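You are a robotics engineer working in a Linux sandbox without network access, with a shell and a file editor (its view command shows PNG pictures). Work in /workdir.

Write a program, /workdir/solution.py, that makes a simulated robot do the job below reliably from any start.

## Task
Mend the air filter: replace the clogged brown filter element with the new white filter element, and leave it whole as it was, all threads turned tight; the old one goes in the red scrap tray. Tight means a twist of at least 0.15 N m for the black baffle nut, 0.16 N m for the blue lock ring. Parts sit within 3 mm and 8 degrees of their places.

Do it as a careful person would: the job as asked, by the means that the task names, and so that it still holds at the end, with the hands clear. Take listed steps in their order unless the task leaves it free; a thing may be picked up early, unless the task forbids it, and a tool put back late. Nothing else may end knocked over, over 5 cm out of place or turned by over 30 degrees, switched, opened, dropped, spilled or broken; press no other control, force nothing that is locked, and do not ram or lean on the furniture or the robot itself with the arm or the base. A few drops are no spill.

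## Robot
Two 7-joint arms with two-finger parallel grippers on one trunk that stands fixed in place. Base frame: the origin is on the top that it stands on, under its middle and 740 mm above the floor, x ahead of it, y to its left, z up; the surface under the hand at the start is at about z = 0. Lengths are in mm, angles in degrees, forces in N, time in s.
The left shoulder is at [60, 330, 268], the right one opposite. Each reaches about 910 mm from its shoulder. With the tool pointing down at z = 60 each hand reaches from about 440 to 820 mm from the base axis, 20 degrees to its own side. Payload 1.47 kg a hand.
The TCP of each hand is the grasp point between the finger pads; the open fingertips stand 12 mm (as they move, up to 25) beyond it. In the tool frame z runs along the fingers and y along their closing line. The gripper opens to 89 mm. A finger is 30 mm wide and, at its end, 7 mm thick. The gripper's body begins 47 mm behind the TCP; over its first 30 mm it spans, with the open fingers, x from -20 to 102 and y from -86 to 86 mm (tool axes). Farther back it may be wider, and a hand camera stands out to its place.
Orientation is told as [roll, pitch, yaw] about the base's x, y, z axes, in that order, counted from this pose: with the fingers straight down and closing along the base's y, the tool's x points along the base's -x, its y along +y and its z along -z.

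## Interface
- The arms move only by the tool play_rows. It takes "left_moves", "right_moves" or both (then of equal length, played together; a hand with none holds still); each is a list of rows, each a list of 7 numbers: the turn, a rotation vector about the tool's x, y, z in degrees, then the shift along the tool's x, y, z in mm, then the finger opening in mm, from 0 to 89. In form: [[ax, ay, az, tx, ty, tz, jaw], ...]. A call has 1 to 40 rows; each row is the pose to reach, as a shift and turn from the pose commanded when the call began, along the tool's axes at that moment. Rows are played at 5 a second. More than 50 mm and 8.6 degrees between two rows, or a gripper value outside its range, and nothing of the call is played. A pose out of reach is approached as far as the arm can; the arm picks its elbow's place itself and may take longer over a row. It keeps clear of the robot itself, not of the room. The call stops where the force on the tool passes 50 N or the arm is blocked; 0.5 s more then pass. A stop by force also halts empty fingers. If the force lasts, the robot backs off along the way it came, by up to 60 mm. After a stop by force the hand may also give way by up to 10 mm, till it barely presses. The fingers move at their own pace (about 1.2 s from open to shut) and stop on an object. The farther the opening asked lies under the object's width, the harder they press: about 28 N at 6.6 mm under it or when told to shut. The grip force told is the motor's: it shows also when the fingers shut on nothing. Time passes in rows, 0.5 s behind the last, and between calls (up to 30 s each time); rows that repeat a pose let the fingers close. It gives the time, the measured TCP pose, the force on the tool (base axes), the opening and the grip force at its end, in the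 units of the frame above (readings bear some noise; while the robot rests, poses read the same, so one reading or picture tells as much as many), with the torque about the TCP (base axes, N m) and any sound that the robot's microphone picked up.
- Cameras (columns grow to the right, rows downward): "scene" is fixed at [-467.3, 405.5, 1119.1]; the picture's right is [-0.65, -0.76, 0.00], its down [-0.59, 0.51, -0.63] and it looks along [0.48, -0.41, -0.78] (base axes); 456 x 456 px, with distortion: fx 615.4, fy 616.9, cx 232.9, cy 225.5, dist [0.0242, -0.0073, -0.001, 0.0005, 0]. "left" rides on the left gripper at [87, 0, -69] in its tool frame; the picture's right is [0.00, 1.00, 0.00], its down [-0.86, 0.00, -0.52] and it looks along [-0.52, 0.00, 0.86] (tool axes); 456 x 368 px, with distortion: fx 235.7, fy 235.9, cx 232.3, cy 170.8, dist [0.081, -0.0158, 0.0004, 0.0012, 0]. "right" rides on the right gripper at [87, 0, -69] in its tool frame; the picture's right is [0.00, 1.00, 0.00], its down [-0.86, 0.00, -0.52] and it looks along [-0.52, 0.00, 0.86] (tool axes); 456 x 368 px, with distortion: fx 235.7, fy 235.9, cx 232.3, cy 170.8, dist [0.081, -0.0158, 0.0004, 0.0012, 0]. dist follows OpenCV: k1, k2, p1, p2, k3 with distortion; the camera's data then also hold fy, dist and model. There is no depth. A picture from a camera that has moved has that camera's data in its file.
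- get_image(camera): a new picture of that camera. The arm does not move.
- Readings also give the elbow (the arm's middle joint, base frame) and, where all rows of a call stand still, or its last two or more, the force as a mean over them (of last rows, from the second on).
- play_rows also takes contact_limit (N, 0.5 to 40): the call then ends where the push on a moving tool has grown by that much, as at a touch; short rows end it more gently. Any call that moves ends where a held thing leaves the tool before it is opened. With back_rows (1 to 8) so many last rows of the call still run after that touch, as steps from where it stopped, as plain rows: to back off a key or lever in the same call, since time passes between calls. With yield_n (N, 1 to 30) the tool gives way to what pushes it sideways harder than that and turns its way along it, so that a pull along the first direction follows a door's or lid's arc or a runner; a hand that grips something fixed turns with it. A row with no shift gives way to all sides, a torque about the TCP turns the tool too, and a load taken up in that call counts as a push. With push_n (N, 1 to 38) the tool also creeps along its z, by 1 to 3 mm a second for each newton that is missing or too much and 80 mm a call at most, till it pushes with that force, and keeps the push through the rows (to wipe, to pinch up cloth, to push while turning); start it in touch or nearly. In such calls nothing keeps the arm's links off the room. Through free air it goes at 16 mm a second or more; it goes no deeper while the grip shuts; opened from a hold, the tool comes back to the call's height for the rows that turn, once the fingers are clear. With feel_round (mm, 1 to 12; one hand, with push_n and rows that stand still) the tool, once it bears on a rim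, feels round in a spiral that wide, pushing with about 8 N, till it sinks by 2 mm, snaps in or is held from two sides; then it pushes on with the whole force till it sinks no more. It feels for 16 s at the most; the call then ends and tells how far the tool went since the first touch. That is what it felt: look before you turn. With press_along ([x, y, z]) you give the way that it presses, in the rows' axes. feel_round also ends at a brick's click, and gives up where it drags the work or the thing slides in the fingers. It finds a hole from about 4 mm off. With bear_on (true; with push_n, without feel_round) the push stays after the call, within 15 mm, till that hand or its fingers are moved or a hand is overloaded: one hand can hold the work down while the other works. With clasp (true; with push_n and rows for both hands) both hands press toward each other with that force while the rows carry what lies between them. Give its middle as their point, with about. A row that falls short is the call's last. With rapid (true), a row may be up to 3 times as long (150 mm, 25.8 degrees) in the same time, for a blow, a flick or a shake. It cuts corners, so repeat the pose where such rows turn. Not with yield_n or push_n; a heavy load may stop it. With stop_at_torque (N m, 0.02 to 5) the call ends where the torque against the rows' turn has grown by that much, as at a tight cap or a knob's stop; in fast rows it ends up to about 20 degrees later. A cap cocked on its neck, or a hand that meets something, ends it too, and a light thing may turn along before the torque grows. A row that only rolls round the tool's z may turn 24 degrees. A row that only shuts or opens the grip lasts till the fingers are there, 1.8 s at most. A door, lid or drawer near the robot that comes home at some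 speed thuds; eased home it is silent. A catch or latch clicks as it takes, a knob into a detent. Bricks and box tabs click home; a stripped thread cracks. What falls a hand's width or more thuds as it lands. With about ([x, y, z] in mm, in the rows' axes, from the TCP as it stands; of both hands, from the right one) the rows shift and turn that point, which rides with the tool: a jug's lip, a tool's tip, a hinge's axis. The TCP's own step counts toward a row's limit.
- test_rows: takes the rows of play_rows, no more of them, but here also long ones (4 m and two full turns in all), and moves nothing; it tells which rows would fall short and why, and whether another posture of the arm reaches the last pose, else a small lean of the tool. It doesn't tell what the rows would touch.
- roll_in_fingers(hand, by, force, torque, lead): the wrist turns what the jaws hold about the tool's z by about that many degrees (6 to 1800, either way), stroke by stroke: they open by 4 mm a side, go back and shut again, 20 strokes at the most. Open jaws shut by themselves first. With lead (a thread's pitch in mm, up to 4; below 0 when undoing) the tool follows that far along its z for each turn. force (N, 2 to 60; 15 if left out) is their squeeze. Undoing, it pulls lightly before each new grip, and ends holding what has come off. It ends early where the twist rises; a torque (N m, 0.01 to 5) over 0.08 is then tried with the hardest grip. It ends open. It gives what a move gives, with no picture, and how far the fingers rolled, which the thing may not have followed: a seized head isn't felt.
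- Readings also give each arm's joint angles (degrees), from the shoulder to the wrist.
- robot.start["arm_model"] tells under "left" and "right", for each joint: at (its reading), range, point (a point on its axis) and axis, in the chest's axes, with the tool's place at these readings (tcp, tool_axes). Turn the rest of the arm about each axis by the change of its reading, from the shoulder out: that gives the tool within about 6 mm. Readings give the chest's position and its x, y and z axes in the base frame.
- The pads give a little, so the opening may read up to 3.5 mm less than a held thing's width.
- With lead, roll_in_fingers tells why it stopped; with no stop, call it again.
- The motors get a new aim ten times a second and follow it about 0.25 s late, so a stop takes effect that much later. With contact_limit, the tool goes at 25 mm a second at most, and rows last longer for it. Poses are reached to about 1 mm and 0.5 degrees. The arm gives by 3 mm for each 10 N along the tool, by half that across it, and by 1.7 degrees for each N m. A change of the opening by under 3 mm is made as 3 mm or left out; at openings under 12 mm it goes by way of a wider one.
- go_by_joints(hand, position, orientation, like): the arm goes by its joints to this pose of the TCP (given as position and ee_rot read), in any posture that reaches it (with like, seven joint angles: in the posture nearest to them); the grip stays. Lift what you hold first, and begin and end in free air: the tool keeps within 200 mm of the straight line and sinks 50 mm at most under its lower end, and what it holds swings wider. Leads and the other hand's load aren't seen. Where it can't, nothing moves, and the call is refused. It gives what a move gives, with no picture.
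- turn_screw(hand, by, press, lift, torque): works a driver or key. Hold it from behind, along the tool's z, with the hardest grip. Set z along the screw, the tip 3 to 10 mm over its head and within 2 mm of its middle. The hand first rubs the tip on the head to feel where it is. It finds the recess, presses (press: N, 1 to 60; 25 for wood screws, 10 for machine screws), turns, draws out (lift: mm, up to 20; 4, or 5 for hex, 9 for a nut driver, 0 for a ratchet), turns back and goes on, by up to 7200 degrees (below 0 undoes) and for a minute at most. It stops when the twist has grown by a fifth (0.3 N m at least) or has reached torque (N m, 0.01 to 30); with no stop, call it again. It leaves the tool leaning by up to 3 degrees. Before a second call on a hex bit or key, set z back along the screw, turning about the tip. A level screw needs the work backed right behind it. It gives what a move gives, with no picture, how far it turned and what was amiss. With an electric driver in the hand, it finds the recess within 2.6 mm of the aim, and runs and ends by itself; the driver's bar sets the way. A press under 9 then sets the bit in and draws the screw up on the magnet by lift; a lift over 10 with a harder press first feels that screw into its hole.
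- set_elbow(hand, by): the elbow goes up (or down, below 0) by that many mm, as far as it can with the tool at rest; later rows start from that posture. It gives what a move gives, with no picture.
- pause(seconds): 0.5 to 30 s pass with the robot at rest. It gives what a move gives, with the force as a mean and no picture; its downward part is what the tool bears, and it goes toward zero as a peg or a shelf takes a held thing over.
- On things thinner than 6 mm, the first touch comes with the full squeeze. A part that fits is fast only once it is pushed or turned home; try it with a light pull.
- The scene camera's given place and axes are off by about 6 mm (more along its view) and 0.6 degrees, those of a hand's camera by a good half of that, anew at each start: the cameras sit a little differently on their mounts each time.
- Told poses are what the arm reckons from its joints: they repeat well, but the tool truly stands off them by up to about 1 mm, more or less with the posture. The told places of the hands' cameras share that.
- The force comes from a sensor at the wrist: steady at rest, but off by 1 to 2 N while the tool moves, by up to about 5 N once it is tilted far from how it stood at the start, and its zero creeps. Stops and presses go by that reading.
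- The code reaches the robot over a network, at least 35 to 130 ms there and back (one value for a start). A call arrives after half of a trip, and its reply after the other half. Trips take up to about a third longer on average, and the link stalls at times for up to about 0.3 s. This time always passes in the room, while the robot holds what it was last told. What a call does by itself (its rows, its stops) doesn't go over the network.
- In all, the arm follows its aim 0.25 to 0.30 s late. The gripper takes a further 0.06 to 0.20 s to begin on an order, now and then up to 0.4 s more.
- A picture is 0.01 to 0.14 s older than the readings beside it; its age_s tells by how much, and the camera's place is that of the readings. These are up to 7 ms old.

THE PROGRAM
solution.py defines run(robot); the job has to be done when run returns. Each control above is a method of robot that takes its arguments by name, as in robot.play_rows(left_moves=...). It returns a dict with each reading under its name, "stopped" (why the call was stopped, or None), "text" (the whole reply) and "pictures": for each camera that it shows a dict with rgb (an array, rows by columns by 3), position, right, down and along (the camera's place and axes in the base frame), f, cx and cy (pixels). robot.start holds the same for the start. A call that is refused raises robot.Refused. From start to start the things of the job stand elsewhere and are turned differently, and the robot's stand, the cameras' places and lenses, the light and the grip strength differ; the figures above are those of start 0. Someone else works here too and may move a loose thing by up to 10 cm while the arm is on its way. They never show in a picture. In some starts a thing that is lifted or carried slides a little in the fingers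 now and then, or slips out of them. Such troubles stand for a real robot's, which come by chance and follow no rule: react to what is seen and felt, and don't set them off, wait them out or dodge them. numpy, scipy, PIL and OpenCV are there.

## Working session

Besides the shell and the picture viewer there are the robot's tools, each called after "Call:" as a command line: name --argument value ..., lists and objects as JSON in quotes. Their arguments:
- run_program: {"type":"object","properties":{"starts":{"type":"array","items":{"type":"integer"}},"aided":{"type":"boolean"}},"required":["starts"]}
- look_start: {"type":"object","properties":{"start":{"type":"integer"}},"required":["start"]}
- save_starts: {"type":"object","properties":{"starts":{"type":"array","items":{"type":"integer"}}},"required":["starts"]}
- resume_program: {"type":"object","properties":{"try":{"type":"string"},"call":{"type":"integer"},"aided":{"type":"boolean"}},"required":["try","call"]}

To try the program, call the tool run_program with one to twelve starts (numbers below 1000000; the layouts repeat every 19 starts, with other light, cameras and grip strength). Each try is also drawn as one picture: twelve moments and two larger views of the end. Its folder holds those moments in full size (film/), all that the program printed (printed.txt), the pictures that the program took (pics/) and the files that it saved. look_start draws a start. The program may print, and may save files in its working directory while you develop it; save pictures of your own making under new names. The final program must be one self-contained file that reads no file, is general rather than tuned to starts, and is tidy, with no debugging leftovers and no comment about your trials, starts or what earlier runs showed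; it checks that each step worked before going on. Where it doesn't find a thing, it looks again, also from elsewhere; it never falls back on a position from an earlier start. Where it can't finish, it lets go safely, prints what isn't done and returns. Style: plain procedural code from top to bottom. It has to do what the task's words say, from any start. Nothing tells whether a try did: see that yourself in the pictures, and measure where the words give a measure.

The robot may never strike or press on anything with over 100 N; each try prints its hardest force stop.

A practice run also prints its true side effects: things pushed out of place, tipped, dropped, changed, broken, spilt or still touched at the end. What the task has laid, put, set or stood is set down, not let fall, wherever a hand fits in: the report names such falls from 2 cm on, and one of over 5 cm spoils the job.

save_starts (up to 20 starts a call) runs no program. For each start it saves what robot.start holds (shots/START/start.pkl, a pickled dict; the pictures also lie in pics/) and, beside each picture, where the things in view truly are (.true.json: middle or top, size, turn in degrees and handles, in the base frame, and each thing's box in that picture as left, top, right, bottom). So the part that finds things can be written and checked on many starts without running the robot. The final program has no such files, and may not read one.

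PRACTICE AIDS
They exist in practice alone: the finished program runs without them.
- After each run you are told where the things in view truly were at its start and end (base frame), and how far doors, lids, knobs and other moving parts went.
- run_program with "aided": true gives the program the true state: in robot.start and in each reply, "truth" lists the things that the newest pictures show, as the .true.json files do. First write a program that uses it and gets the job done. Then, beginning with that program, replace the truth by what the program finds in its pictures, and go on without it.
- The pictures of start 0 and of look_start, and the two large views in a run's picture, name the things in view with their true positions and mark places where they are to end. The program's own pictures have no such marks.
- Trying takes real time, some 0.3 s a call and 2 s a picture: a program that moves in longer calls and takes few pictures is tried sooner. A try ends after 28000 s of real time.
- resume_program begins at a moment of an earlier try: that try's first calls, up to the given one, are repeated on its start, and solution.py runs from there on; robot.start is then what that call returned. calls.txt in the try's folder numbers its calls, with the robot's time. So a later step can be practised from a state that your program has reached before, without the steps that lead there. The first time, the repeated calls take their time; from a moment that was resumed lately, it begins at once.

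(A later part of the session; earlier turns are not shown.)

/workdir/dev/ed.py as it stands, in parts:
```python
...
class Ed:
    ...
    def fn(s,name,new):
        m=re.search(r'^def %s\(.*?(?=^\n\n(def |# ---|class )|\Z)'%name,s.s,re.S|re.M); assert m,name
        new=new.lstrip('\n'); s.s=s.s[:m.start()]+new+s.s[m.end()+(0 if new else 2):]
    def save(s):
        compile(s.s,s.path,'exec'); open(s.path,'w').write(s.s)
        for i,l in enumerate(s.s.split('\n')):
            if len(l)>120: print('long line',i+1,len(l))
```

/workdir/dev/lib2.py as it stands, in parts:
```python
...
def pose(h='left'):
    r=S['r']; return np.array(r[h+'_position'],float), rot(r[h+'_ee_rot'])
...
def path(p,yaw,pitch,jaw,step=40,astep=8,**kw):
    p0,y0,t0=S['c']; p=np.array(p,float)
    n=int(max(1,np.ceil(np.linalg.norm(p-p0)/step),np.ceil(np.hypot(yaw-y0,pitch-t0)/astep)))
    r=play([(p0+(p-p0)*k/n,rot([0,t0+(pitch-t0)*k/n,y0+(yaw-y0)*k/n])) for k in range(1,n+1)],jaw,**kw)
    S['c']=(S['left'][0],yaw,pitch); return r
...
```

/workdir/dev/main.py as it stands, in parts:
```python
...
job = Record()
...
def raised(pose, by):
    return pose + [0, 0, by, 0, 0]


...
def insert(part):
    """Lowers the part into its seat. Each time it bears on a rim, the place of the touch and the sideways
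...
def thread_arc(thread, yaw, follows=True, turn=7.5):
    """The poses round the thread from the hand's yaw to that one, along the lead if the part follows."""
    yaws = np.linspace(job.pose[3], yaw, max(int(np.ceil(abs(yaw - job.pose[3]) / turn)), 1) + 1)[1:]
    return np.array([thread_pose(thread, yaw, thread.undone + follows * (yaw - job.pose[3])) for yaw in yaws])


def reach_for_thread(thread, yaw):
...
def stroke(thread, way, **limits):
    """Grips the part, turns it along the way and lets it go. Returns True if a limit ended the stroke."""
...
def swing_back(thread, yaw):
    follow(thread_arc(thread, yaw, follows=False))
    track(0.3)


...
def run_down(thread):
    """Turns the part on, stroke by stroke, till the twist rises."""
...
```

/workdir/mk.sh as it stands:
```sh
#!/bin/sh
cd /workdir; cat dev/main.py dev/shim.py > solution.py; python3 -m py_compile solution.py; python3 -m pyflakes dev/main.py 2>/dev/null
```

```bash
cd /workdir; sed -n 1040,1135p runs/053_start103/log.txt | grep -v go_b | sed 's/  */ /g'| cut -c1-250
```

```text
 #746 play 4 t 1312.5 [139.8, -220.4, 161.0] [-0.1, -0.1, -135.0] F [0.1, -0.2, -0.1] T [0.04, 0.03, -0.02] w 69.1 0.0 E [91.0, 184.0, 524.9] 
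 #747 play 1 t 1313.3 [139.9, -220.4, 156.1] [-0.1, -0.1, -135.0] F [0.2, -0.1, 0.0] T [0.02, 0.03, -0.03] w 69.1 0.1 E [91.0, 182.1, 524.9] 
 < hover_over bowl guard {pose=[ 139.96 -220.39 112. 225. 0. ] width=44.50 pitch=0.00} 
 #748 play 9 t 1315.7 [140.3, -220.1, 112.2] [-0.1, -0.1, -135.1] F [0.0, -0.3, 0.1] T [0.04, 0.0, -0.01] w 69.1 0.1 E [95.0, 168.1, 515.0] 
 #749 play 1 t 1317.2 [140.3, -220.2, 112.3] [-0.1, -0.1, -135.1] F [0.1, -0.2, 0.2] T [0.05, 0.03, -0.02] w 44.5 26.1 E [95.0, 168.1, 515.0] 
 > seen_slide
 #750 picture 60
 < seen_slide bowl guard 0.22 TRUTH [[140.0, -220.0, 90.0], 0, [61.0, 119.0]] held [-0.34 -0. 51.3 ] 0.0 foot [ 139.93 -220.44 61. ]
 #751 play 18 t 1319.8 [139.6, -220.4, 162.2] [0.0, -0.2, -135.1] F [0.1, -0.4, -0.4] T [0.06, 0.02, -0.02] w 32.0 0.0 E [91.0, 184.1, 526.0] stopped in row 11 (left hand): the held thing left the tool; the commanded pose is now the measured one
 ! pick_up the bowl guard slipped out of the fingers
 ! take the bowl guard slipped out of the fingers
 ! insert the bowl guard slipped out of the fingers
! screw_on the bowl guard slipped out of the fingers
> back_off
 #752 play 4 t 1321.3 [139.7, -220.6, 198.1] [0.0, -0.2, -135.1] F [0.2, -0.3, -0.2] T [0.04, 0.02, -0.03] w 32.0 0.1 E [89.0, 193.1, 530.9] 
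> screw_on bowl guard
 > insert bowl guard
 > take bowl guard
 > pick_up bowl guard
 > hover_over bowl guard
 > locate bowl guard
 #753 play 1 t 1322.9 [139.7, -220.6, 198.0] [0.0, -0.2, -135.1] F [0.2, -0.2, -0.2] T [0.05, 0.02, -0.03] w 88.3 0.0 E [89.0, 193.1, 530.9] 
 > travel [ 139.6 -220.4 260. 225. 0. ]
 #755 picture 61
 > best_rest (view61) bowl guard (([ 139.96 -220.39 61. ], [0. 0. 1.], 2), ([ 139.96 -220.39 66. ], [0. 0. 1.], 2), ([ 139.96 -220.39 71. ], [0. 0. 1.], 2))
 < best_rest bowl guard {foot=[ 139.92 -220.42 61. ] axis=[0. 0. 1.] merit=82.82 score=0.74} TRUTH [[139.0, -220.0, 90.0], 0, [61.0, 119.0]]
 > travel [ 139.92 -220.42 249. 255. 0. ]
 #757 picture 62
 > travel [ 184.92 -220.42 229. 165. 0. ]
 #759 picture 63
 > best_rest (view62, view63) bowl guard (([ 139.96 -220.39 61. ], [0. 0. 1.], 2), ([ 139.96 -220.39 66. ], [0. 0. 1.], 2), ([ 139.96 -220.39 71. ], [0. 0. 1.], 2))
 < best_rest bowl guard {foot=[ 139.64 -220.35 61. ] axis=[0. 0. 1.] merit=157.67 score=0.72} TRUTH [[139.0, -220.0, 90.0], 0, [61.0, 119.0]]
 < locate bowl guard None TRUTH [[139.0, -220.0, 90.0], 0, [61.0, 119.0]] mid [ 139.64 -220.35 90. ] tilt 0
 > choose_grip bowl guard
 < choose_grip bowl guard {pose=[ 139.64 -220.35 112. 225. 0. ] width=44.50 pitch=0.00} 
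 #760 play 1 t 1330.4 [185.0, -220.0, 229.1] [0.0, -0.2, 165.1] F [0.2, -0.2, -0.1] T [0.04, 0.03, -0.02] w 68.5 0.0 E [102.2, 194.1, 530.0] 
 > travel [ 139.64 -220.35 161. 225. 0. ]
 #762 play 4 t 1334.0 [140.1, -220.6, 160.4] [-0.2, 0.2, -135.1] F [0.2, -0.3, 0.0] T [0.03, 0.03, -0.02] w 68.5 0.1 E [87.1, 181.9, 524.8] 
 #763 play 1 t 1334.8 [140.1, -220.8, 156.4] [-0.1, 0.2, -135.1] F [0.2, -0.4, 0.1] T [0.06, 0.05, -0.02] w 68.5 0.0 E [87.2, 180.9, 524.1] 
 < hover_over bowl guard {pose=[ 139.64 -220.35 112. 225. 0. ] width=44.50 pitch=0.00} 
 #764 play 9 t 1337.2 [139.6, -220.6, 112.1] [0.1, -0.1, -135.0] F [0.3, -0.3, 0.0] T [0.05, 0.05, -0.03] w 68.5 0.1 E [90.0, 166.9, 515.0] 
 #765 play 1 t 1338.9 [139.5, -220.2, 112.6] [0.0, -0.1, -135.1] F [0.3, -0.3, 0.4] T [0.02, 0.02, -0.03] w 43.5 26.3 E [89.9, 168.0, 515.8] 
 > seen_slide
 #766 picture 64
 < seen_slide bowl guard -0.19 TRUTH [[139.0, -220.0, 90.0], 0, [61.0, 119.0]] held [ 0.03 0. 51.6 ] 0.0 foot [ 139.46 -220.24 61. ]
 #767 play 18 t 1340.4 [139.2, -219.9, 117.0] [0.0, -0.1, -135.1] F [0.2, -0.2, -1.1] T [0.05, 0.04, -0.03] w 43.5 25.9 E [90.1, 168.9, 517.0] stopped in row 4 (left hand): the force on the tool changed by as much as was asked; the commanded pose now
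 #768 play 2 t 1341.4 [139.5, -220.3, 112.9] [0.0, -0.1, -135.1] F [0.2, 0.3, 1.1] T [0.06, 0.03, -0.01] w 43.5 25.7 E [91.2, 167.1, 515.9] 
 > let_go
 #769 play 1 t 1342.8 [139.6, -220.2, 111.7] [0.0, -0.1, -135.1] F [0.2, 0.1, 0.1] T [0.0, 0.02, -0.02] w 68.0 0.0 E [90.9, 167.0, 515.1] 
 #770 play 5 t 1344.5 [139.5, -220.4, 161.1] [0.0, -0.1, -135.1] F [0.5, -0.2, -0.4] T [0.03, 0.06, -0.04] w 68.0 0.1 E [87.8, 183.0, 526.0] 
 > free_from_catch lock ring
 > travel [ 142.56 -213.25 183. 70. 30. ]
 #771 play 1 t 1345.3 [140.3, -220.0, 180.3] [0.0, -0.1, -135.1] F [0.3, -0.3, -0.3] T [0.06, 0.03, -0.03] w 68.0 0.0 E [86.9, 188.9, 529.1] 
 #783 play 1 t 1362.0 [142.7, -213.1, 183.0] [0.1, 29.8, 69.9] F [-1.8, -0.7, -0.8] T [0.03, -0.2, 0.07] w 68.0 0.1 E [90.1, 256.0, 555.1] 
 #784 play 1 t 1362.8 [142.7, -213.2, 178.8] [0.1, 29.8, 69.9] F [-1.6, -0.8, -0.5] T [0.06, -0.19, 0.05] w 68.0 0.0 E [90.9, 253.9, 554.0] 
 #785 play 19 t 1367.3 [142.2, -213.3, 84.5] [0.1, 29.8, 69.9] F [-1.8, -0.8, -0.9] T [0.02, -0.21, 0.08] w 68.0 0.0 E [134.8, 204.1, 526.9] 
 #786 play 1 t 1368.5 [142.4, -213.0, 84.2] [0.0, 30.3, 69.9] F [-1.5, -0.3, -0.7] T [0.04, -0.19, 0.09] w 57.3 26.3 E [137.0, 203.9, 527.0] 
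 #787 play 11 t 1371.2 [147.2, -219.6, 83.8] [0.1, 30.0, 4.4] F [-1.9, 1.9, 0.7] T [-0.27, -0.08, 0.13] w 57.3 25.7 E [204.0, 168.0, 471.9] stopped in row 10 (left hand): the torque grew by the amount asked; the commanded pose is now the measured one
 #788 play 1 t 1372.6 [147.2, -219.5, 83.8] [0.1, 30.0, 4.9] F [-1.0, 2.2, 0.0] T [-0.28, -0.08, 0.17] w 68.8 0.1 E [204.2, 169.1, 472.9] 
 #789 play 7 t 1374.7 [147.2, -219.1, 183.7] [0.0, 29.9, 4.9] F [-0.6, 2.3, -0.2] T [-0.28, -0.03, 0.16] w 68.8 0.1 E [182.9, 194.8, 503.1] 
 ! pick_up the bowl guard did not come off
 ! take the bowl guard did not come off
 ! insert the bowl guard did not come off
! screw_on the bowl guard did not come off
> back_off
 #790 play 2 t 1375.7 [146.8, -219.7, 198.0] [0.1, 30.0, 4.9] F [-0.8, 2.1, -0.2] T [-0.28, -0.05, 0.17] w 68.8 0.0 E [181.1, 196.9, 505.1] 
> screw_on bowl guard
 > insert bowl guard
 > take bowl guard
 > unscrew lock ring
 > travel [ 147.44 -221.71 183. -10. 30. ]
```

```bash
cd /workdir; for r in 051_start86 051_start88 051_start87; do grep -n "> wrench" -B7 -A9 runs/$r/log.txt | tail -17 | sed 's/  */ /g'| cut -c1-190; echo; done;  grep -n "> wrench" -B5 -A9 runs/051_start78/log.txt | head -15 | sed 's/  */ /g'| cut -c1-190
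```

```text
744- #512 play 27 t 976.8 [197.2, -171.6, 80.6] [0.0, 30.1, -9.9] F [-0.8, 0.2, 3.5] T [0.0, 0.05, 0.07] w 58.0 28.0 E [248.9, 194.9, 454.9] 
745- #513 play 1 t 978.0 [197.2, -171.6, 79.6] [0.0, 30.1, -9.9] F [0.6, -0.2, 0.3] T [0.03, 0.08, 0.03] w 68.0 0.0 E [249.2, 195.1, 454.0] 
746- #514 play 11 t 980.9 [192.9, -163.0, 80.8] [0.1, 29.8, 70.1] F [0.6, -0.1, 0.3] T [0.04, 0.08, -0.01] w 68.0 0.1 E [168.1, 245.1, 532.0] 
747- #515 play 1 t 982.3 [192.0, -162.9, 80.9] [0.2, 29.7, 70.1] F [-1.1, 0.6, 1.1] T [0.07, 0.12, -0.02] w 57.1 28.1 E [168.1, 245.1, 532.0] 
748- #516 play 27 t 989.6 [197.8, -172.0, 80.3] [0.5, 29.9, -8.9] F [0.0, -0.5, 1.1] T [-0.02, 0.12, 0.13] w 56.8 27.6 E [250.0, 196.0, 453.8] stopped in row 27 (left hand): the torque grew 
749- #517 play 1 t 991.0 [197.8, -171.8, 80.3] [0.0, 29.8, -8.6] F [0.6, -0.2, 0.5] T [0.02, 0.05, 0.01] w 68.3 0.2 E [249.0, 197.9, 456.0] 
750- #518 play 11 t 994.0 [192.1, -162.6, 80.4] [-0.1, 30.1, 70.1] F [0.6, 0.1, 0.2] T [0.02, 0.1, -0.03] w 68.3 0.0 E [170.9, 246.0, 531.0] 
751: > wrench lock ring
752- #519 play 1 t 995.3 [191.9, -162.6, 80.8] [0.0, 30.0, 70.1] F [0.0, 2.8, 2.1] T [0.06, 0.12, -0.06] w 58.0 27.8 E [170.0, 246.0, 531.1] 
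753- #520 play 3 t 996.6 [192.2, -162.7, 80.8] [0.0, 30.0, 68.4] F [0.0, 2.6, 1.4] T [0.05, 0.09, 0.23] w 58.0 27.7 E [171.9, 246.9, 531.1] 
754- #521 play 3 t 997.8 [192.2, -163.1, 80.8] [0.0, 29.9, 67.1] F [-1.2, 2.4, 0.9] T [0.06, 0.08, 0.51] w 58.0 28.5 E [174.0, 247.0, 530.0] 
755- #522 play 1 t 999.0 [192.7, -163.3, 80.9] [0.0, 29.9, 66.1] F [0.6, -0.1, 0.4] T [0.04, 0.1, -0.02] w 68.0 0.0 E [176.0, 247.0, 528.9] 
756- #523 play 1 t 999.9 [193.1, -163.3, 80.6] [0.0, 30.0, 69.9] F [0.9, -0.2, 0.4] T [0.05, 0.12, -0.05] w 68.0 0.1 E [171.0, 244.8, 531.0] 
757- < wrench 0.53 
758- #524 play 7 t 1001.9 [192.5, -163.0, 183.6] [-0.1, 30.0, 70.0] F [0.6, -0.1, 0.2] T [0.02, 0.08, -0.03] w 68.0 0.0 E [68.0, 281.1, 562.1] 
759-< screw_on bowl guard None TRUTH ring [[190.0, -170.0, 65.0], 0, [57.0, 73.0]] nut [[190.0, -170.0, 95.0], 0, [88.0, 102.0]]
760-> stand_down

752- #524 play 27 t 1010.1 [197.9, -171.2, 80.3] [0.2, 30.2, -9.6] F [-4.1, 0.2, 3.3] T [0.18, 0.07, 0.23] w 57.7 25.7 E [256.9, 199.1, 449.0] 
753- #525 play 1 t 1012.2 [197.9, -171.2, 80.3] [0.3, 30.3, -9.6] F [-0.4, -0.3, -0.2] T [0.05, -0.01, -0.05] w 69.1 0.1 E [257.1, 197.8, 448.9] 
754- #526 play 11 t 1015.1 [193.8, -162.8, 80.5] [0.1, 29.9, 70.0] F [0.4, -0.1, -0.5] T [-0.03, 0.06, -0.06] w 68.8 0.0 E [176.0, 247.9, 530.0] 
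755- #527 play 1 t 1016.6 [192.8, -162.5, 80.4] [0.2, 29.9, 69.8] F [-1.9, 1.0, 0.8] T [0.03, 0.11, -0.1] w 57.7 25.7 E [176.0, 247.9, 530.0] 
756- #528 play 27 t 1018.8 [194.0, -163.7, 80.3] [-0.2, 30.3, 57.6] F [-0.1, 0.8, 0.1] T [-0.06, 0.06, -0.17] w 56.7 25.4 E [195.8, 253.0, 521.2] stopped in row 5 (left hand): the torque gre
757- #529 play 1 t 1019.6 [194.0, -163.7, 80.3] [-0.2, 30.3, 57.6] F [0.2, -0.4, -0.2] T [0.04, 0.04, -0.06] w 68.5 0.0 E [195.8, 253.0, 521.2] 
758- #530 play 2 t 1020.7 [193.9, -162.4, 80.1] [-0.1, 29.7, 70.2] F [0.2, -0.3, -0.1] T [0.03, 0.03, -0.05] w 68.5 0.1 E [175.1, 248.0, 530.1] 
759: > wrench lock ring
760- #531 play 1 t 1022.0 [192.8, -162.1, 80.4] [0.0, 29.7, 70.1] F [-0.4, 2.8, 1.3] T [0.03, 0.09, -0.12] w 58.0 25.9 E [175.1, 248.0, 530.1] 
761- #532 play 3 t 1023.3 [192.9, -162.5, 80.3] [0.0, 30.1, 68.9] F [-1.1, 2.0, 0.4] T [0.05, 0.16, 0.4] w 58.0 26.0 E [179.1, 249.0, 529.0] 
762- #533 play 1 t 1024.5 [193.6, -162.8, 80.6] [0.1, 30.1, 68.1] F [0.0, -0.2, -0.5] T [-0.02, 0.01, -0.03] w 67.9 0.1 E [180.0, 250.1, 528.0] 
763- #534 play 1 t 1025.4 [193.7, -162.7, 80.4] [0.1, 30.1, 70.0] F [0.0, 0.1, -0.3] T [-0.03, 0.02, -0.03] w 67.9 0.0 E [178.0, 248.9, 529.0] 
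764- < wrench 0.43 
765- #535 play 7 t 1027.4 [193.7, -162.7, 183.1] [0.0, 30.1, 70.0] F [0.3, 0.1, 0.2] T [-0.01, 0.04, -0.05] w 67.9 0.0 E [65.0, 280.0, 561.2] 
766-< screw_on bowl guard None TRUTH ring [[190.0, -170.0, 65.0], 0, [57.0, 73.0]] nut [[190.0, -170.0, 95.0], 0, [88.0, 102.0]]
767-> stand_down
768- > back_off

744- #518 play 27 t 997.5 [195.8, -171.2, 80.2] [0.1, 30.1, -9.6] F [-2.5, 1.7, 5.6] T [0.06, -0.18, 0.22] w 57.3 27.9 E [257.0, 200.1, 449.0] 
745- #519 play 1 t 998.9 [195.8, -171.1, 80.1] [0.1, 30.1, -9.6] F [-0.7, -0.7, 0.6] T [0.09, -0.14, -0.05] w 68.4 0.1 E [257.0, 200.1, 449.0] 
746- #520 play 11 t 1001.9 [192.1, -163.8, 80.7] [0.2, 29.8, 69.8] F [-0.4, 0.0, 1.0] T [0.07, -0.1, 0.04] w 68.4 0.1 E [176.0, 247.0, 528.9] 
747- #521 play 1 t 1003.2 [192.1, -163.8, 80.9] [0.1, 29.8, 69.8] F [-0.4, 0.2, 1.5] T [0.07, -0.11, 0.05] w 57.9 28.0 E [176.1, 246.8, 530.0] 
748- #522 play 27 t 1004.5 [192.5, -164.1, 80.7] [0.1, 29.9, 65.4] F [0.2, 0.4, 1.2] T [0.0, -0.06, -0.13] w 57.9 27.8 E [184.1, 250.0, 527.1] stopped in row 3 (left hand): the torque grew b
749- #523 play 1 t 1005.8 [192.4, -164.1, 80.7] [0.1, 29.9, 65.9] F [-0.6, 0.4, 0.8] T [0.01, -0.12, 0.06] w 68.1 0.1 E [183.0, 250.0, 527.0] 
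750- #524 play 1 t 1006.6 [192.4, -162.9, 80.5] [0.2, 29.9, 70.5] F [-0.3, -0.2, 0.8] T [0.08, -0.08, 0.03] w 68.1 0.2 E [175.9, 247.9, 530.1] 
751: > wrench lock ring
752- #525 play 1 t 1008.0 [192.4, -162.8, 80.2] [0.3, 29.9, 70.5] F [-0.3, 0.9, 1.2] T [0.02, -0.07, 0.04] w 57.6 27.8 E [175.9, 248.1, 528.9] 
753- #526 play 3 t 1009.2 [192.5, -162.9, 80.2] [0.3, 29.9, 69.5] F [-1.9, 2.0, 1.6] T [0.06, -0.06, 0.65] w 57.6 27.5 E [178.2, 247.9, 529.1] 
754- #527 play 1 t 1010.4 [192.5, -163.3, 80.6] [-0.1, 30.3, 67.8] F [-0.2, 0.3, 0.8] T [0.02, -0.06, 0.04] w 68.7 0.2 E [182.0, 250.0, 528.0] 
755- #528 play 1 t 1011.3 [192.3, -163.3, 80.5] [0.0, 30.3, 70.2] F [-0.4, 0.3, 0.9] T [0.03, -0.1, 0.05] w 68.7 0.1 E [178.0, 248.1, 529.0] 
756- < wrench 0.61 
757- #529 play 7 t 1013.3 [192.1, -163.1, 183.2] [0.0, 30.0, 70.3] F [-0.5, 0.4, 0.7] T [0.02, -0.09, 0.05] w 68.7 0.1 E [63.9, 280.0, 561.0] 
758-< screw_on bowl guard None TRUTH ring [[190.0, -170.0, 65.0], 0, [57.0, 73.0]] nut [[190.0, -170.0, 95.0], 0, [88.0, 102.0]]
759-> stand_down
760- > back_off

577- #405 play 13 t 784.4 [140.3, -119.8, 115.6] [0.0, 0.2, -98.2] F [0.6, 0.1, 0.3] T [-0.02, 0.1, -0.01] w 40.8 0.1 E [99.0, 249.0, 552.1] 
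578- #406 play 1 t 785.7 [140.1, -119.8, 115.7] [0.0, 0.2, -98.2] F [2.8, -0.1, 0.4] T [0.0, 0.06, -0.03] w 29.5 27.3 E [99.0, 249.0, 552.1] 
579- #407 play 31 t 791.2 [140.1, -119.7, 115.6] [0.0, 0.2, -148.2] F [0.6, 1.2, 1.9] T [-0.07, 0.08, -0.05] w 29.5 27.3 E [103.0, 250.0, 552.1] stopped in row 18 (left hand): the torque gre
580- #408 play 1 t 792.3 [140.1, -119.7, 115.5] [0.0, 0.2, -148.2] F [0.5, 0.0, 0.4] T [0.0, 0.09, -0.01] w 40.8 0.1 E [103.0, 250.0, 552.1] 
581- #409 play 7 t 794.3 [139.2, -119.9, 115.9] [0.1, 0.2, -97.7] F [0.4, 0.2, 0.4] T [-0.04, 0.07, -0.01] w 40.8 0.0 E [98.2, 248.9, 552.2] 
582: > wrench baffle nut
583- #410 play 1 t 795.7 [139.8, -119.8, 115.8] [0.2, 0.2, -97.7] F [2.7, 0.1, 0.5] T [0.03, 0.02, -0.01] w 30.0 27.6 E [98.2, 248.9, 552.2] 
584- #411 play 3 t 796.9 [139.8, -119.8, 115.7] [0.1, 0.2, -99.8] F [0.9, -0.1, 0.4] T [-0.01, -0.04, 0.14] w 30.0 28.3 E [98.2, 248.9, 552.2] 
585- #412 play 3 t 798.2 [139.8, -119.8, 115.7] [0.1, 0.2, -101.5] F [0.2, 0.3, 0.6] T [-0.03, -0.04, 0.23] w 30.0 28.4 E [98.2, 248.9, 552.2] 
586- #413 play 3 t 799.4 [139.8, -119.8, 115.7] [0.1, 0.2, -103.5] F [0.1, 0.3, 0.4] T [-0.03, 0.14, 0.24] w 30.0 27.9 E [98.2, 248.9, 552.2] 
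587- #414 play 3 t 800.6 [139.8, -119.8, 115.7] [0.1, 0.1, -105.4] F [0.3, -0.6, 0.4] T [-0.05, -0.02, 0.32] w 30.0 27.6 E [98.2, 248.9, 552.2] 
588- #415 play 1 t 801.9 [139.8, -119.8, 115.7] [0.1, 0.1, -106.0] F [0.5, 0.0, 0.3] T [-0.02, 0.09, -0.01] w 40.8 0.0 E [98.2, 248.9, 552.2] 
589- #416 play 2 t 802.9 [139.7, -119.8, 115.5] [0.1, 0.1, -97.9] F [0.4, -0.1, 0.1] T [0.0, 0.08, -0.01] w 40.8 0.0 E [98.2, 248.9, 552.2] 
590- < wrench 0.33 
591- #417 play 3 t 804.2 [139.6, -119.5, 154.1] [0.1, 0.1, -97.9] F [0.7, 0.3, -0.1] T [-0.06, 0.11, -0.02] w 40.8 0.1 E [80.8, 266.0, 558.0] 
```

```bash
cd /workdir; cat dev/ed.py; python3 - <<'E'
import sys; sys.path.insert(0,'dev')
from ed import Ed
e=Ed()
e.fn('run_down','''def run_down(thread):
    """Turns the part on, stroke by stroke, till the twist rises. The torque reading of a pitched hand drifts as
    it swings round, so short of the thread's end a stop counts only if it comes early in its stroke."""
    low, high = thread.yaws
    thread.undone = 360 * thread.turns
    reach_for_thread(thread, high)
    firm = False
    while not firm and thread.undone > -900:
        way = thread_arc(thread, low, turn=7.5 if thread.undone > 200 else 3.0)
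        stopped = stroke(thread, raised(way, -0.5), stop_at_torque=thread.aim)
        firm = stopped and (thread.undone < 45 or job.pose[3] > high - 30)
        swing_back(thread, high)
''')
e.save()
E
grep -n "def run_down" -A16 dev/main.py; ./mk.sh; echo
```

```text
import re
class Ed:
    def __init__(s,path='/workdir/dev/main.py'): s.path=path; s.s=open(path).read()
    def rep(s,a,b):
        assert s.s.count(a)==1,(a,s.s.count(a)); s.s=s.s.replace(a,b)
    def fn(s,name,new):
        m=re.search(r'^def %s\(.*?(?=^\n\n(def |# ---|class )|\Z)'%name,s.s,re.S|re.M); assert m,name
        new=new.lstrip('\n'); s.s=s.s[:m.start()]+new+s.s[m.end()+(0 if new else 2):]
    def save(s):
        compile(s.s,s.path,'exec'); open(s.path,'w').write(s.s)
        for i,l in enumerate(s.s.split('\n')):
            if len(l)>120: print('long line',i+1,len(l))
1214:def run_down(thread):
1215-    """Turns the part on, stroke by stroke, till the twist rises. The torque reading of a pitched hand drifts as
1216-    it swings round, so short of the thread's end a stop counts only if it comes early in its stroke."""
1217-    low, high = thread.yaws
1218-    thread.undone = 360 * thread.turns
1219-    reach_for_thread(thread, high)
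1220-    firm = False
1221-    while not firm and thread.undone > -900:
1222-        way = thread_arc(thread, low, turn=7.5 if thread.undone > 200 else 3.0)
1223-        stopped = stroke(thread, raised(way, -0.5), stop_at_torque=thread.aim)
1224-        firm = stopped and (thread.undone < 45 or job.pose[3] > high - 30)
1225-        swing_back(thread, high)
1226-
1227-
1228-def wrench(thread):
1229-    """Turns the part on in small steps till the twist aimed at stands. Returns the highest twist at rest."""
1230-    low, high = thread.yaws
```

Call:
run_program --starts '[103,92,93,94,95,96,97,98,99,44,45,46]' --aided true

```text
start 103: the program ran to its end; ended at 1123 s after 623 calls; force stops 0; side effects: none; picture: runs/054_start103/film.png
truly, at the start (base frame, mm): new white filter element middle [137.0, -54.0, 18.0], turned -65.0 degrees; clear filter bowl middle [140.0, -220.0, 95.0], turned -90.0 degrees; grey bowl guard middle [140.0, -220.0, 90.0], turned -90.0 degrees; black baffle nut middle [140.0, -220.0, 95.0], turned -90.0 degrees; blue lock ring middle [140.0, -220.0, 61.0], turned -90.0 degrees; scrap top [244.0, 218.0, 4.0], turned -134.0 degrees; leaflet middle [392.0, -267.0, 133.0], turned -79.0 degrees; red scrap tray middle [244.0, 218.0, 18.0], turned -134.0 degrees
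truly, at the end (base frame, mm): new white filter element middle [139.0, -221.0, 70.0], turned -21.0 degrees; clear filter bowl middle [140.0, -220.0, 95.0], turned -90.0 degrees; grey bowl guard middle [140.0, -220.0, 90.0], turned -90.0 degrees; black baffle nut middle [140.0, -220.0, 95.0], turned 13.0 degrees; blue lock ring middle [140.0, -220.0, 61.0], turned -46.0 degrees; clogged brown filter element middle [246.0, 218.0, 22.0], turned -90.0 degrees; scrap top [244.0, 218.0, 4.0], turned -134.0 degrees; leaflet middle [392.0, -267.0, 133.0], turned -79.0 degrees
The baffle nut is tight at 0.26 N m.
The lock ring is tight at 0.86 N m.
The filter is mended.

start 92: the program ran to its end; ended at 1041 s after 571 calls; force stops 0; side effects: none; picture: runs/054_start92/film.png
truly, at the start (base frame, mm): new white filter element middle [331.0, -57.0, 18.0], turned 66.0 degrees; clear filter bowl middle [190.0, -220.0, 95.0], turned -90.0 degrees; grey bowl guard middle [190.0, -220.0, 90.0], turned -90.0 degrees; black baffle nut middle [190.0, -220.0, 95.0], turned -90.0 degrees; blue lock ring middle [190.0, -220.0, 61.0], turned -90.0 degrees; scrap top [497.0, 78.0, 4.0], turned -141.0 degrees; leaflet middle [506.0, -260.0, 133.0], turned -96.0 degrees; red scrap tray middle [497.0, 78.0, 18.0], turned -141.0 degrees
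truly, at the end (base frame, mm): new white filter element middle [189.0, -220.0, 70.0], turned 66.0 degrees; clear filter bowl middle [189.0, -220.0, 95.0], turned -90.0 degrees; grey bowl guard middle [190.0, -220.0, 90.0], turned -89.0 degrees; black baffle nut middle [190.0, -220.0, 95.0], turned 8.0 degrees; blue lock ring middle [190.0, -220.0, 61.0], turned -42.0 degrees; leaflet middle [506.0, -260.0, 133.0], turned -96.0 degrees
Trouble: the baffle nut slipped out of the fingers.
The baffle nut is tight at 0.33 N m.
The lock ring is tight at 0.44 N m.
The filter is mended.

start 93: the program ran to its end; ended at 1078 s after 572 calls; force stops 0; side effects: none; picture: runs/054_start93/film.png
truly, at the start (base frame, mm): new white filter element middle [230.0, -298.0, 18.0], turned -30.0 degrees; clear filter bowl middle [140.0, -220.0, 95.0], turned -90.0 degrees; grey bowl guard middle [140.0, -220.0, 90.0], turned -90.0 degrees; black baffle nut middle [140.0, -220.0, 95.0], turned -90.0 degrees; blue lock ring middle [140.0, -220.0, 61.0], turned -90.0 degrees; scrap top [279.0, 141.0, 4.0], turned -128.0 degrees; leaflet middle [447.0, -198.0, 133.0], turned -92.0 degrees; red scrap tray middle [279.0, 141.0, 18.0], turned -128.0 degrees
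truly, at the end (base frame, mm): new white filter element middle [139.0, -221.0, 70.0], turned 1.0 degrees; clear filter bowl middle [140.0, -220.0, 95.0], turned -90.0 degrees; grey bowl guard middle [140.0, -221.0, 90.0], turned -90.0 degrees; black baffle nut middle [140.0, -220.0, 95.0], turned 18.0 degrees; blue lock ring middle [140.0, -220.0, 61.0], turned -45.0 degrees; clogged brown filter element middle [280.0, 141.0, 22.0], turned -91.0 degrees; scrap top [279.0, 141.0, 4.0], turned -128.0 degrees; leaflet middle [447.0, -198.0, 133.0], turned -92.0 degrees
The baffle nut is tight at 0.28 N m.
The lock ring is tight at 0.56 N m.
The filter is mended.

start 94: the program ran to its end; ended at 1018 s after 545 calls; force stops 0; side effects: none; picture: runs/054_start94/film.png
truly, at the start (base frame, mm): new white filter element middle [239.0, -55.0, 18.0], turned 147.0 degrees; clear filter bowl middle [190.0, -170.0, 95.0], turned -90.0 degrees; grey bowl guard middle [190.0, -170.0, 90.0], turned -90.0 degrees; black baffle nut middle [190.0, -170.0, 95.0], turned -90.0 degrees; blue lock ring middle [190.0, -170.0, 61.0], turned -90.0 degrees; scrap top [434.0, 83.0, 4.0], turned -71.0 degrees; red scrap tray middle [434.0, 83.0, 18.0], turned -71.0 degrees; leaflet middle [497.0, -247.0, 133.0], turned -98.0 degrees
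truly, at the end (base frame, mm): new white filter element middle [189.0, -171.0, 70.0], turned 162.0 degrees; clear filter bowl middle [190.0, -171.0, 95.0], turned -89.0 degrees; grey bowl guard middle [190.0, -171.0, 90.0], turned -90.0 degrees; black baffle nut middle [190.0, -170.0, 95.0], turned 47.0 degrees; blue lock ring middle [190.0, -170.0, 61.0], turned -44.0 degrees; leaflet middle [497.0, -247.0, 133.0], turned -98.0 degrees; red scrap tray middle [434.0, 83.0, 18.0], turned -71.0 degrees
The baffle nut is tight at 0.41 N m.
The lock ring is tight at 0.55 N m.
The filter is mended.

start 95: the program ran to its end; ended at 1025 s after 545 calls; force stops 0; side effects: none; picture: runs/054_start95/film.png
truly, at the start (base frame, mm): new white filter element middle [247.0, -98.0, 18.0], turned -4.0 degrees; clear filter bowl middle [140.0, -120.0, 95.0], turned -90.0 degrees; grey bowl guard middle [140.0, -120.0, 90.0], turned -90.0 degrees; black baffle nut middle [140.0, -120.0, 95.0], turned -90.0 degrees; blue lock ring middle [140.0, -120.0, 61.0], turned -90.0 degrees; clogged brown filter element middle [140.0, -120.0, 70.0], turned -90.0 degrees; scrap top [144.0, 73.0, 4.0], turned -132.0 degrees; leaflet middle [420.0, -219.0, 133.0], turned -89.0 degrees
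truly, at the end (base frame, mm): new white filter element middle [140.0, -121.0, 70.0], turned -4.0 degrees; clear filter bowl middle [140.0, -120.0, 95.0], turned -89.0 degrees; grey bowl guard middle [140.0, -120.0, 90.0], turned -89.0 degrees; black baffle nut middle [140.0, -120.0, 95.0], turned 7.0 degrees; blue lock ring middle [140.0, -120.0, 61.0], turned -44.0 degrees; clogged brown filter element middle [145.0, 74.0, 22.0], turned -90.0 degrees; scrap top [144.0, 73.0, 4.0], turned -132.0 degrees; red scrap tray middle [144.0, 73.0, 18.0], turned -132.0 degrees; leaflet middle [420.0, -219.0, 133.0], turned -89.0 degrees
The baffle nut is tight at 0.31 N m.
The lock ring is tight at 0.49 N m.
The filter is mended.

start 96: the program ran to its end; ended at 1098 s after 564 calls; force stops 0; side effects: none; picture: runs/054_start96/film.png
truly, at the start (base frame, mm): new white filter element middle [121.0, -110.0, 18.0], turned -116.0 degrees; clear filter bowl middle [190.0, -170.0, 95.0], turned -90.0 degrees; grey bowl guard middle [190.0, -170.0, 90.0], turned -90.0 degrees; black baffle nut middle [190.0, -170.0, 95.0], turned -90.0 degrees; blue lock ring middle [190.0, -170.0, 61.0], turned -90.0 degrees; scrap top [305.0, 233.0, 4.0], turned -92.0 degrees; leaflet middle [429.0, -245.0, 133.0], turned -75.0 degrees; red scrap tray middle [305.0, 233.0, 18.0], turned -92.0 degrees
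truly, at the end (base frame, mm): new white filter element middle [190.0, -169.0, 70.0], turned 11.0 degrees; clear filter bowl middle [190.0, -169.0, 95.0], turned -90.0 degrees; grey bowl guard middle [189.0, -170.0, 90.0], turned -90.0 degrees; black baffle nut middle [190.0, -170.0, 95.0], turned 20.0 degrees; blue lock ring middle [190.0, -170.0, 61.0], turned -44.0 degrees; clogged brown filter element middle [304.0, 235.0, 22.0], turned -91.0 degrees; scrap top [305.0, 233.0, 4.0], turned -92.0 degrees; leaflet middle [429.0, -245.0, 133.0], turned -75.0 degrees
The baffle nut is tight at 0.31 N m.
The lock ring is tight at 0.35 N m.
The filter is mended.

start 97: the program ran to its end; ended at 1002 s after 531 calls; force stops 0; side effects: none; picture: runs/054_start97/film.png
truly, at the start (base frame, mm): new white filter element middle [274.0, 62.0, 18.0], turned -33.0 degrees; clear filter bowl middle [140.0, -120.0, 95.0], turned -90.0 degrees; grey bowl guard middle [140.0, -120.0, 90.0], turned -90.0 degrees; black baffle nut middle [140.0, -120.0, 95.0], turned -90.0 degrees; blue lock ring middle [140.0, -120.0, 61.0], turned -90.0 degrees; clogged brown filter element middle [140.0, -120.0, 70.0], turned -90.0 degrees; scrap top [386.0, 202.0, 4.0], turned -121.0 degrees; leaflet middle [406.0, -255.0, 133.0], turned -75.0 degrees; red scrap tray middle [386.0, 202.0, 18.0], turned -121.0 degrees
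truly, at the end (base frame, mm): new white filter element middle [141.0, -120.0, 70.0], turned -32.0 degrees; clear filter bowl middle [140.0, -120.0, 95.0], turned -90.0 degrees; grey bowl guard middle [140.0, -121.0, 90.0], turned -90.0 degrees; black baffle nut middle [140.0, -120.0, 95.0], turned 10.0 degrees; blue lock ring middle [140.0, -120.0, 61.0], turned -46.0 degrees; leaflet middle [406.0, -255.0, 133.0], turned -75.0 degrees
The baffle nut is tight at 0.35 N m.
The lock ring is tight at 0.49 N m.
The filter is mended.

start 98: the program ran to its end; ended at 1013 s after 537 calls; force stops 0; side effects: none; picture: runs/054_start98/film.png
truly, at the start (base frame, mm): new white filter element middle [117.0, -51.0, 18.0], turned -118.0 degrees; clear filter bowl middle [190.0, -170.0, 95.0], turned -90.0 degrees; grey bowl guard middle [190.0, -170.0, 90.0], turned -90.0 degrees; black baffle nut middle [190.0, -170.0, 95.0], turned -90.0 degrees; blue lock ring middle [190.0, -170.0, 61.0], turned -90.0 degrees; scrap top [279.0, 116.0, 4.0], turned 158.0 degrees; leaflet middle [474.0, -180.0, 133.0], turned -89.0 degrees; red scrap tray middle [279.0, 116.0, 18.0], turned 158.0 degrees
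truly, at the end (base frame, mm): new white filter element middle [190.0, -170.0, 70.0], turned -58.0 degrees; clear filter bowl middle [190.0, -170.0, 95.0], turned -91.0 degrees; grey bowl guard middle [189.0, -171.0, 90.0], turned -90.0 degrees; black baffle nut middle [190.0, -170.0, 95.0], turned 9.0 degrees; blue lock ring middle [190.0, -170.0, 61.0], turned -45.0 degrees; clogged brown filter element middle [279.0, 117.0, 22.0], turned -90.0 degrees; scrap top [279.0, 116.0, 4.0], turned 158.0 degrees; leaflet middle [474.0, -180.0, 133.0], turned -89.0 degrees; red scrap tray middle [279.0, 116.0, 18.0], turned 158.0 degrees
The baffle nut is tight at 0.33 N m.
The lock ring is tight at 0.49 N m.
The filter is mended.

start 99: the program ran to its end; ended at 1014 s after 523 calls; force stops 0; side effects: none; picture: runs/054_start99/film.png
truly, at the start (base frame, mm): new white filter element middle [228.0, -177.0, 18.0], turned -44.0 degrees; clear filter bowl middle [140.0, -120.0, 95.0], turned -90.0 degrees; grey bowl guard middle [140.0, -120.0, 90.0], turned -90.0 degrees; black baffle nut middle [140.0, -120.0, 95.0], turned -90.0 degrees; blue lock ring middle [140.0, -120.0, 61.0], turned -90.0 degrees; scrap top [419.0, 114.0, 4.0], turned -69.0 degrees; leaflet middle [411.0, -233.0, 133.0], turned -103.0 degrees; red scrap tray middle [419.0, 114.0, 18.0], turned -69.0 degrees
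truly, at the end (base frame, mm): new white filter element middle [140.0, -121.0, 70.0], turned 2.0 degrees; clear filter bowl middle [140.0, -120.0, 95.0], turned -89.0 degrees; grey bowl guard middle [140.0, -120.0, 90.0], turned -90.0 degrees; black baffle nut middle [140.0, -120.0, 95.0], turned 7.0 degrees; blue lock ring middle [140.0, -120.0, 61.0], turned -44.0 degrees; leaflet middle [411.0, -233.0, 133.0], turned -103.0 degrees
The baffle nut is tight at 0.30 N m.
The lock ring is tight at 0.58 N m.
The filter is mended.

start 44: the program ran to its end; ended at 1045 s after 551 calls; force stops 0; side effects: none; picture: runs/054_start44/film.png
truly, at the start (base frame, mm): new white filter element middle [180.0, 49.0, 18.0], turned 54.0 degrees; clear filter bowl middle [190.0, -70.0, 95.0], turned -90.0 degrees; grey bowl guard middle [190.0, -70.0, 90.0], turned -90.0 degrees; black baffle nut middle [190.0, -70.0, 95.0], turned -90.0 degrees; blue lock ring middle [190.0, -70.0, 61.0], turned -90.0 degrees; scrap top [339.0, 263.0, 4.0], turned -94.0 degrees; leaflet middle [453.0, -180.0, 133.0], turned -77.0 degrees; red scrap tray middle [339.0, 263.0, 18.0], turned -94.0 degrees; foam crash pad middle [530.0, 450.0, 10.0], turned -89.0 degrees
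truly, at the end (base frame, mm): new white filter element middle [190.0, -71.0, 70.0], turned 44.0 degrees; clear filter bowl middle [190.0, -70.0, 95.0], turned -90.0 degrees; grey bowl guard middle [189.0, -70.0, 90.0], turned -89.0 degrees; black baffle nut middle [190.0, -70.0, 95.0], turned 17.0 degrees; blue lock ring middle [190.0, -70.0, 61.0], turned -43.0 degrees; clogged brown filter element middle [339.0, 264.0, 22.0], turned -75.0 degrees; scrap top [339.0, 263.0, 4.0], turned -94.0 degrees; leaflet middle [453.0, -180.0, 133.0], turned -77.0 degrees; red scrap tray middle [339.0, 263.0, 18.0], turned -94.0 degrees
The baffle nut is tight at 0.30 N m.
The lock ring is tight at 0.57 N m.
The filter is mended.

start 45: the program ran to its end; ended at 1016 s after 565 calls; force stops 0; side effects: none; picture: runs/054_start45/film.png
truly, at the start (base frame, mm): new white filter element middle [174.0, -289.0, 18.0], turned -33.0 degrees; clear filter bowl middle [140.0, -170.0, 95.0], turned -90.0 degrees; grey bowl guard middle [140.0, -170.0, 90.0], turned -90.0 degrees; black baffle nut middle [140.0, -170.0, 95.0], turned -90.0 degrees; blue lock ring middle [140.0, -170.0, 61.0], turned -90.0 degrees; clogged brown filter element middle [140.0, -170.0, 70.0], turned -90.0 degrees; scrap top [212.0, 109.0, 4.0], turned -132.0 degrees; leaflet middle [396.0, -236.0, 133.0], turned -90.0 degrees; red scrap tray middle [212.0, 109.0, 18.0], turned -132.0 degrees
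truly, at the end (base frame, mm): new white filter element middle [141.0, -170.0, 70.0], turned -61.0 degrees; clear filter bowl middle [140.0, -170.0, 95.0], turned -89.0 degrees; grey bowl guard middle [140.0, -170.0, 90.0], turned -89.0 degrees; black baffle nut middle [140.0, -170.0, 95.0], turned 12.0 degrees; blue lock ring middle [140.0, -170.0, 61.0], turned -43.0 degrees; clogged brown filter element middle [212.0, 108.0, 22.0], turned -110.0 degrees; scrap top [212.0, 109.0, 4.0], turned -132.0 degrees; leaflet middle [396.0, -236.0, 133.0], turned -90.0 degrees; red scrap tray middle [212.0, 109.0, 18.0], turned -132.0 degrees
The baffle nut is tight at 0.31 N m.
The lock ring is tight at 0.54 N m.
The filter is mended.

start 46: the program ran to its end; ended at 1107 s after 599 calls; force stops 0; side effects: none; picture: runs/054_start46/film.png
truly, at the start (base frame, mm): new white filter element middle [137.0, -54.0, 18.0], turned -65.0 degrees; clear filter bowl middle [140.0, -220.0, 95.0], turned -90.0 degrees; grey bowl guard middle [140.0, -220.0, 90.0], turned -90.0 degrees; black baffle nut middle [140.0, -220.0, 95.0], turned -90.0 degrees; blue lock ring middle [140.0, -220.0, 61.0], turned -90.0 degrees; scrap top [244.0, 218.0, 4.0], turned -134.0 degrees; leaflet middle [392.0, -267.0, 133.0], turned -79.0 degrees
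truly, at the end (base frame, mm): new white filter element middle [140.0, -221.0, 70.0], turned -21.0 degrees; clear filter bowl middle [140.0, -221.0, 95.0], turned -90.0 degrees; grey bowl guard middle [140.0, -221.0, 90.0], turned -90.0 degrees; black baffle nut middle [140.0, -220.0, 95.0], turned 12.0 degrees; blue lock ring middle [140.0, -220.0, 61.0], turned -47.0 degrees; leaflet middle [392.0, -267.0, 133.0], turned -79.0 degrees
The baffle nut is tight at 0.26 N m.
The lock ring is tight at 0.57 N m.
The filter is mended.
```

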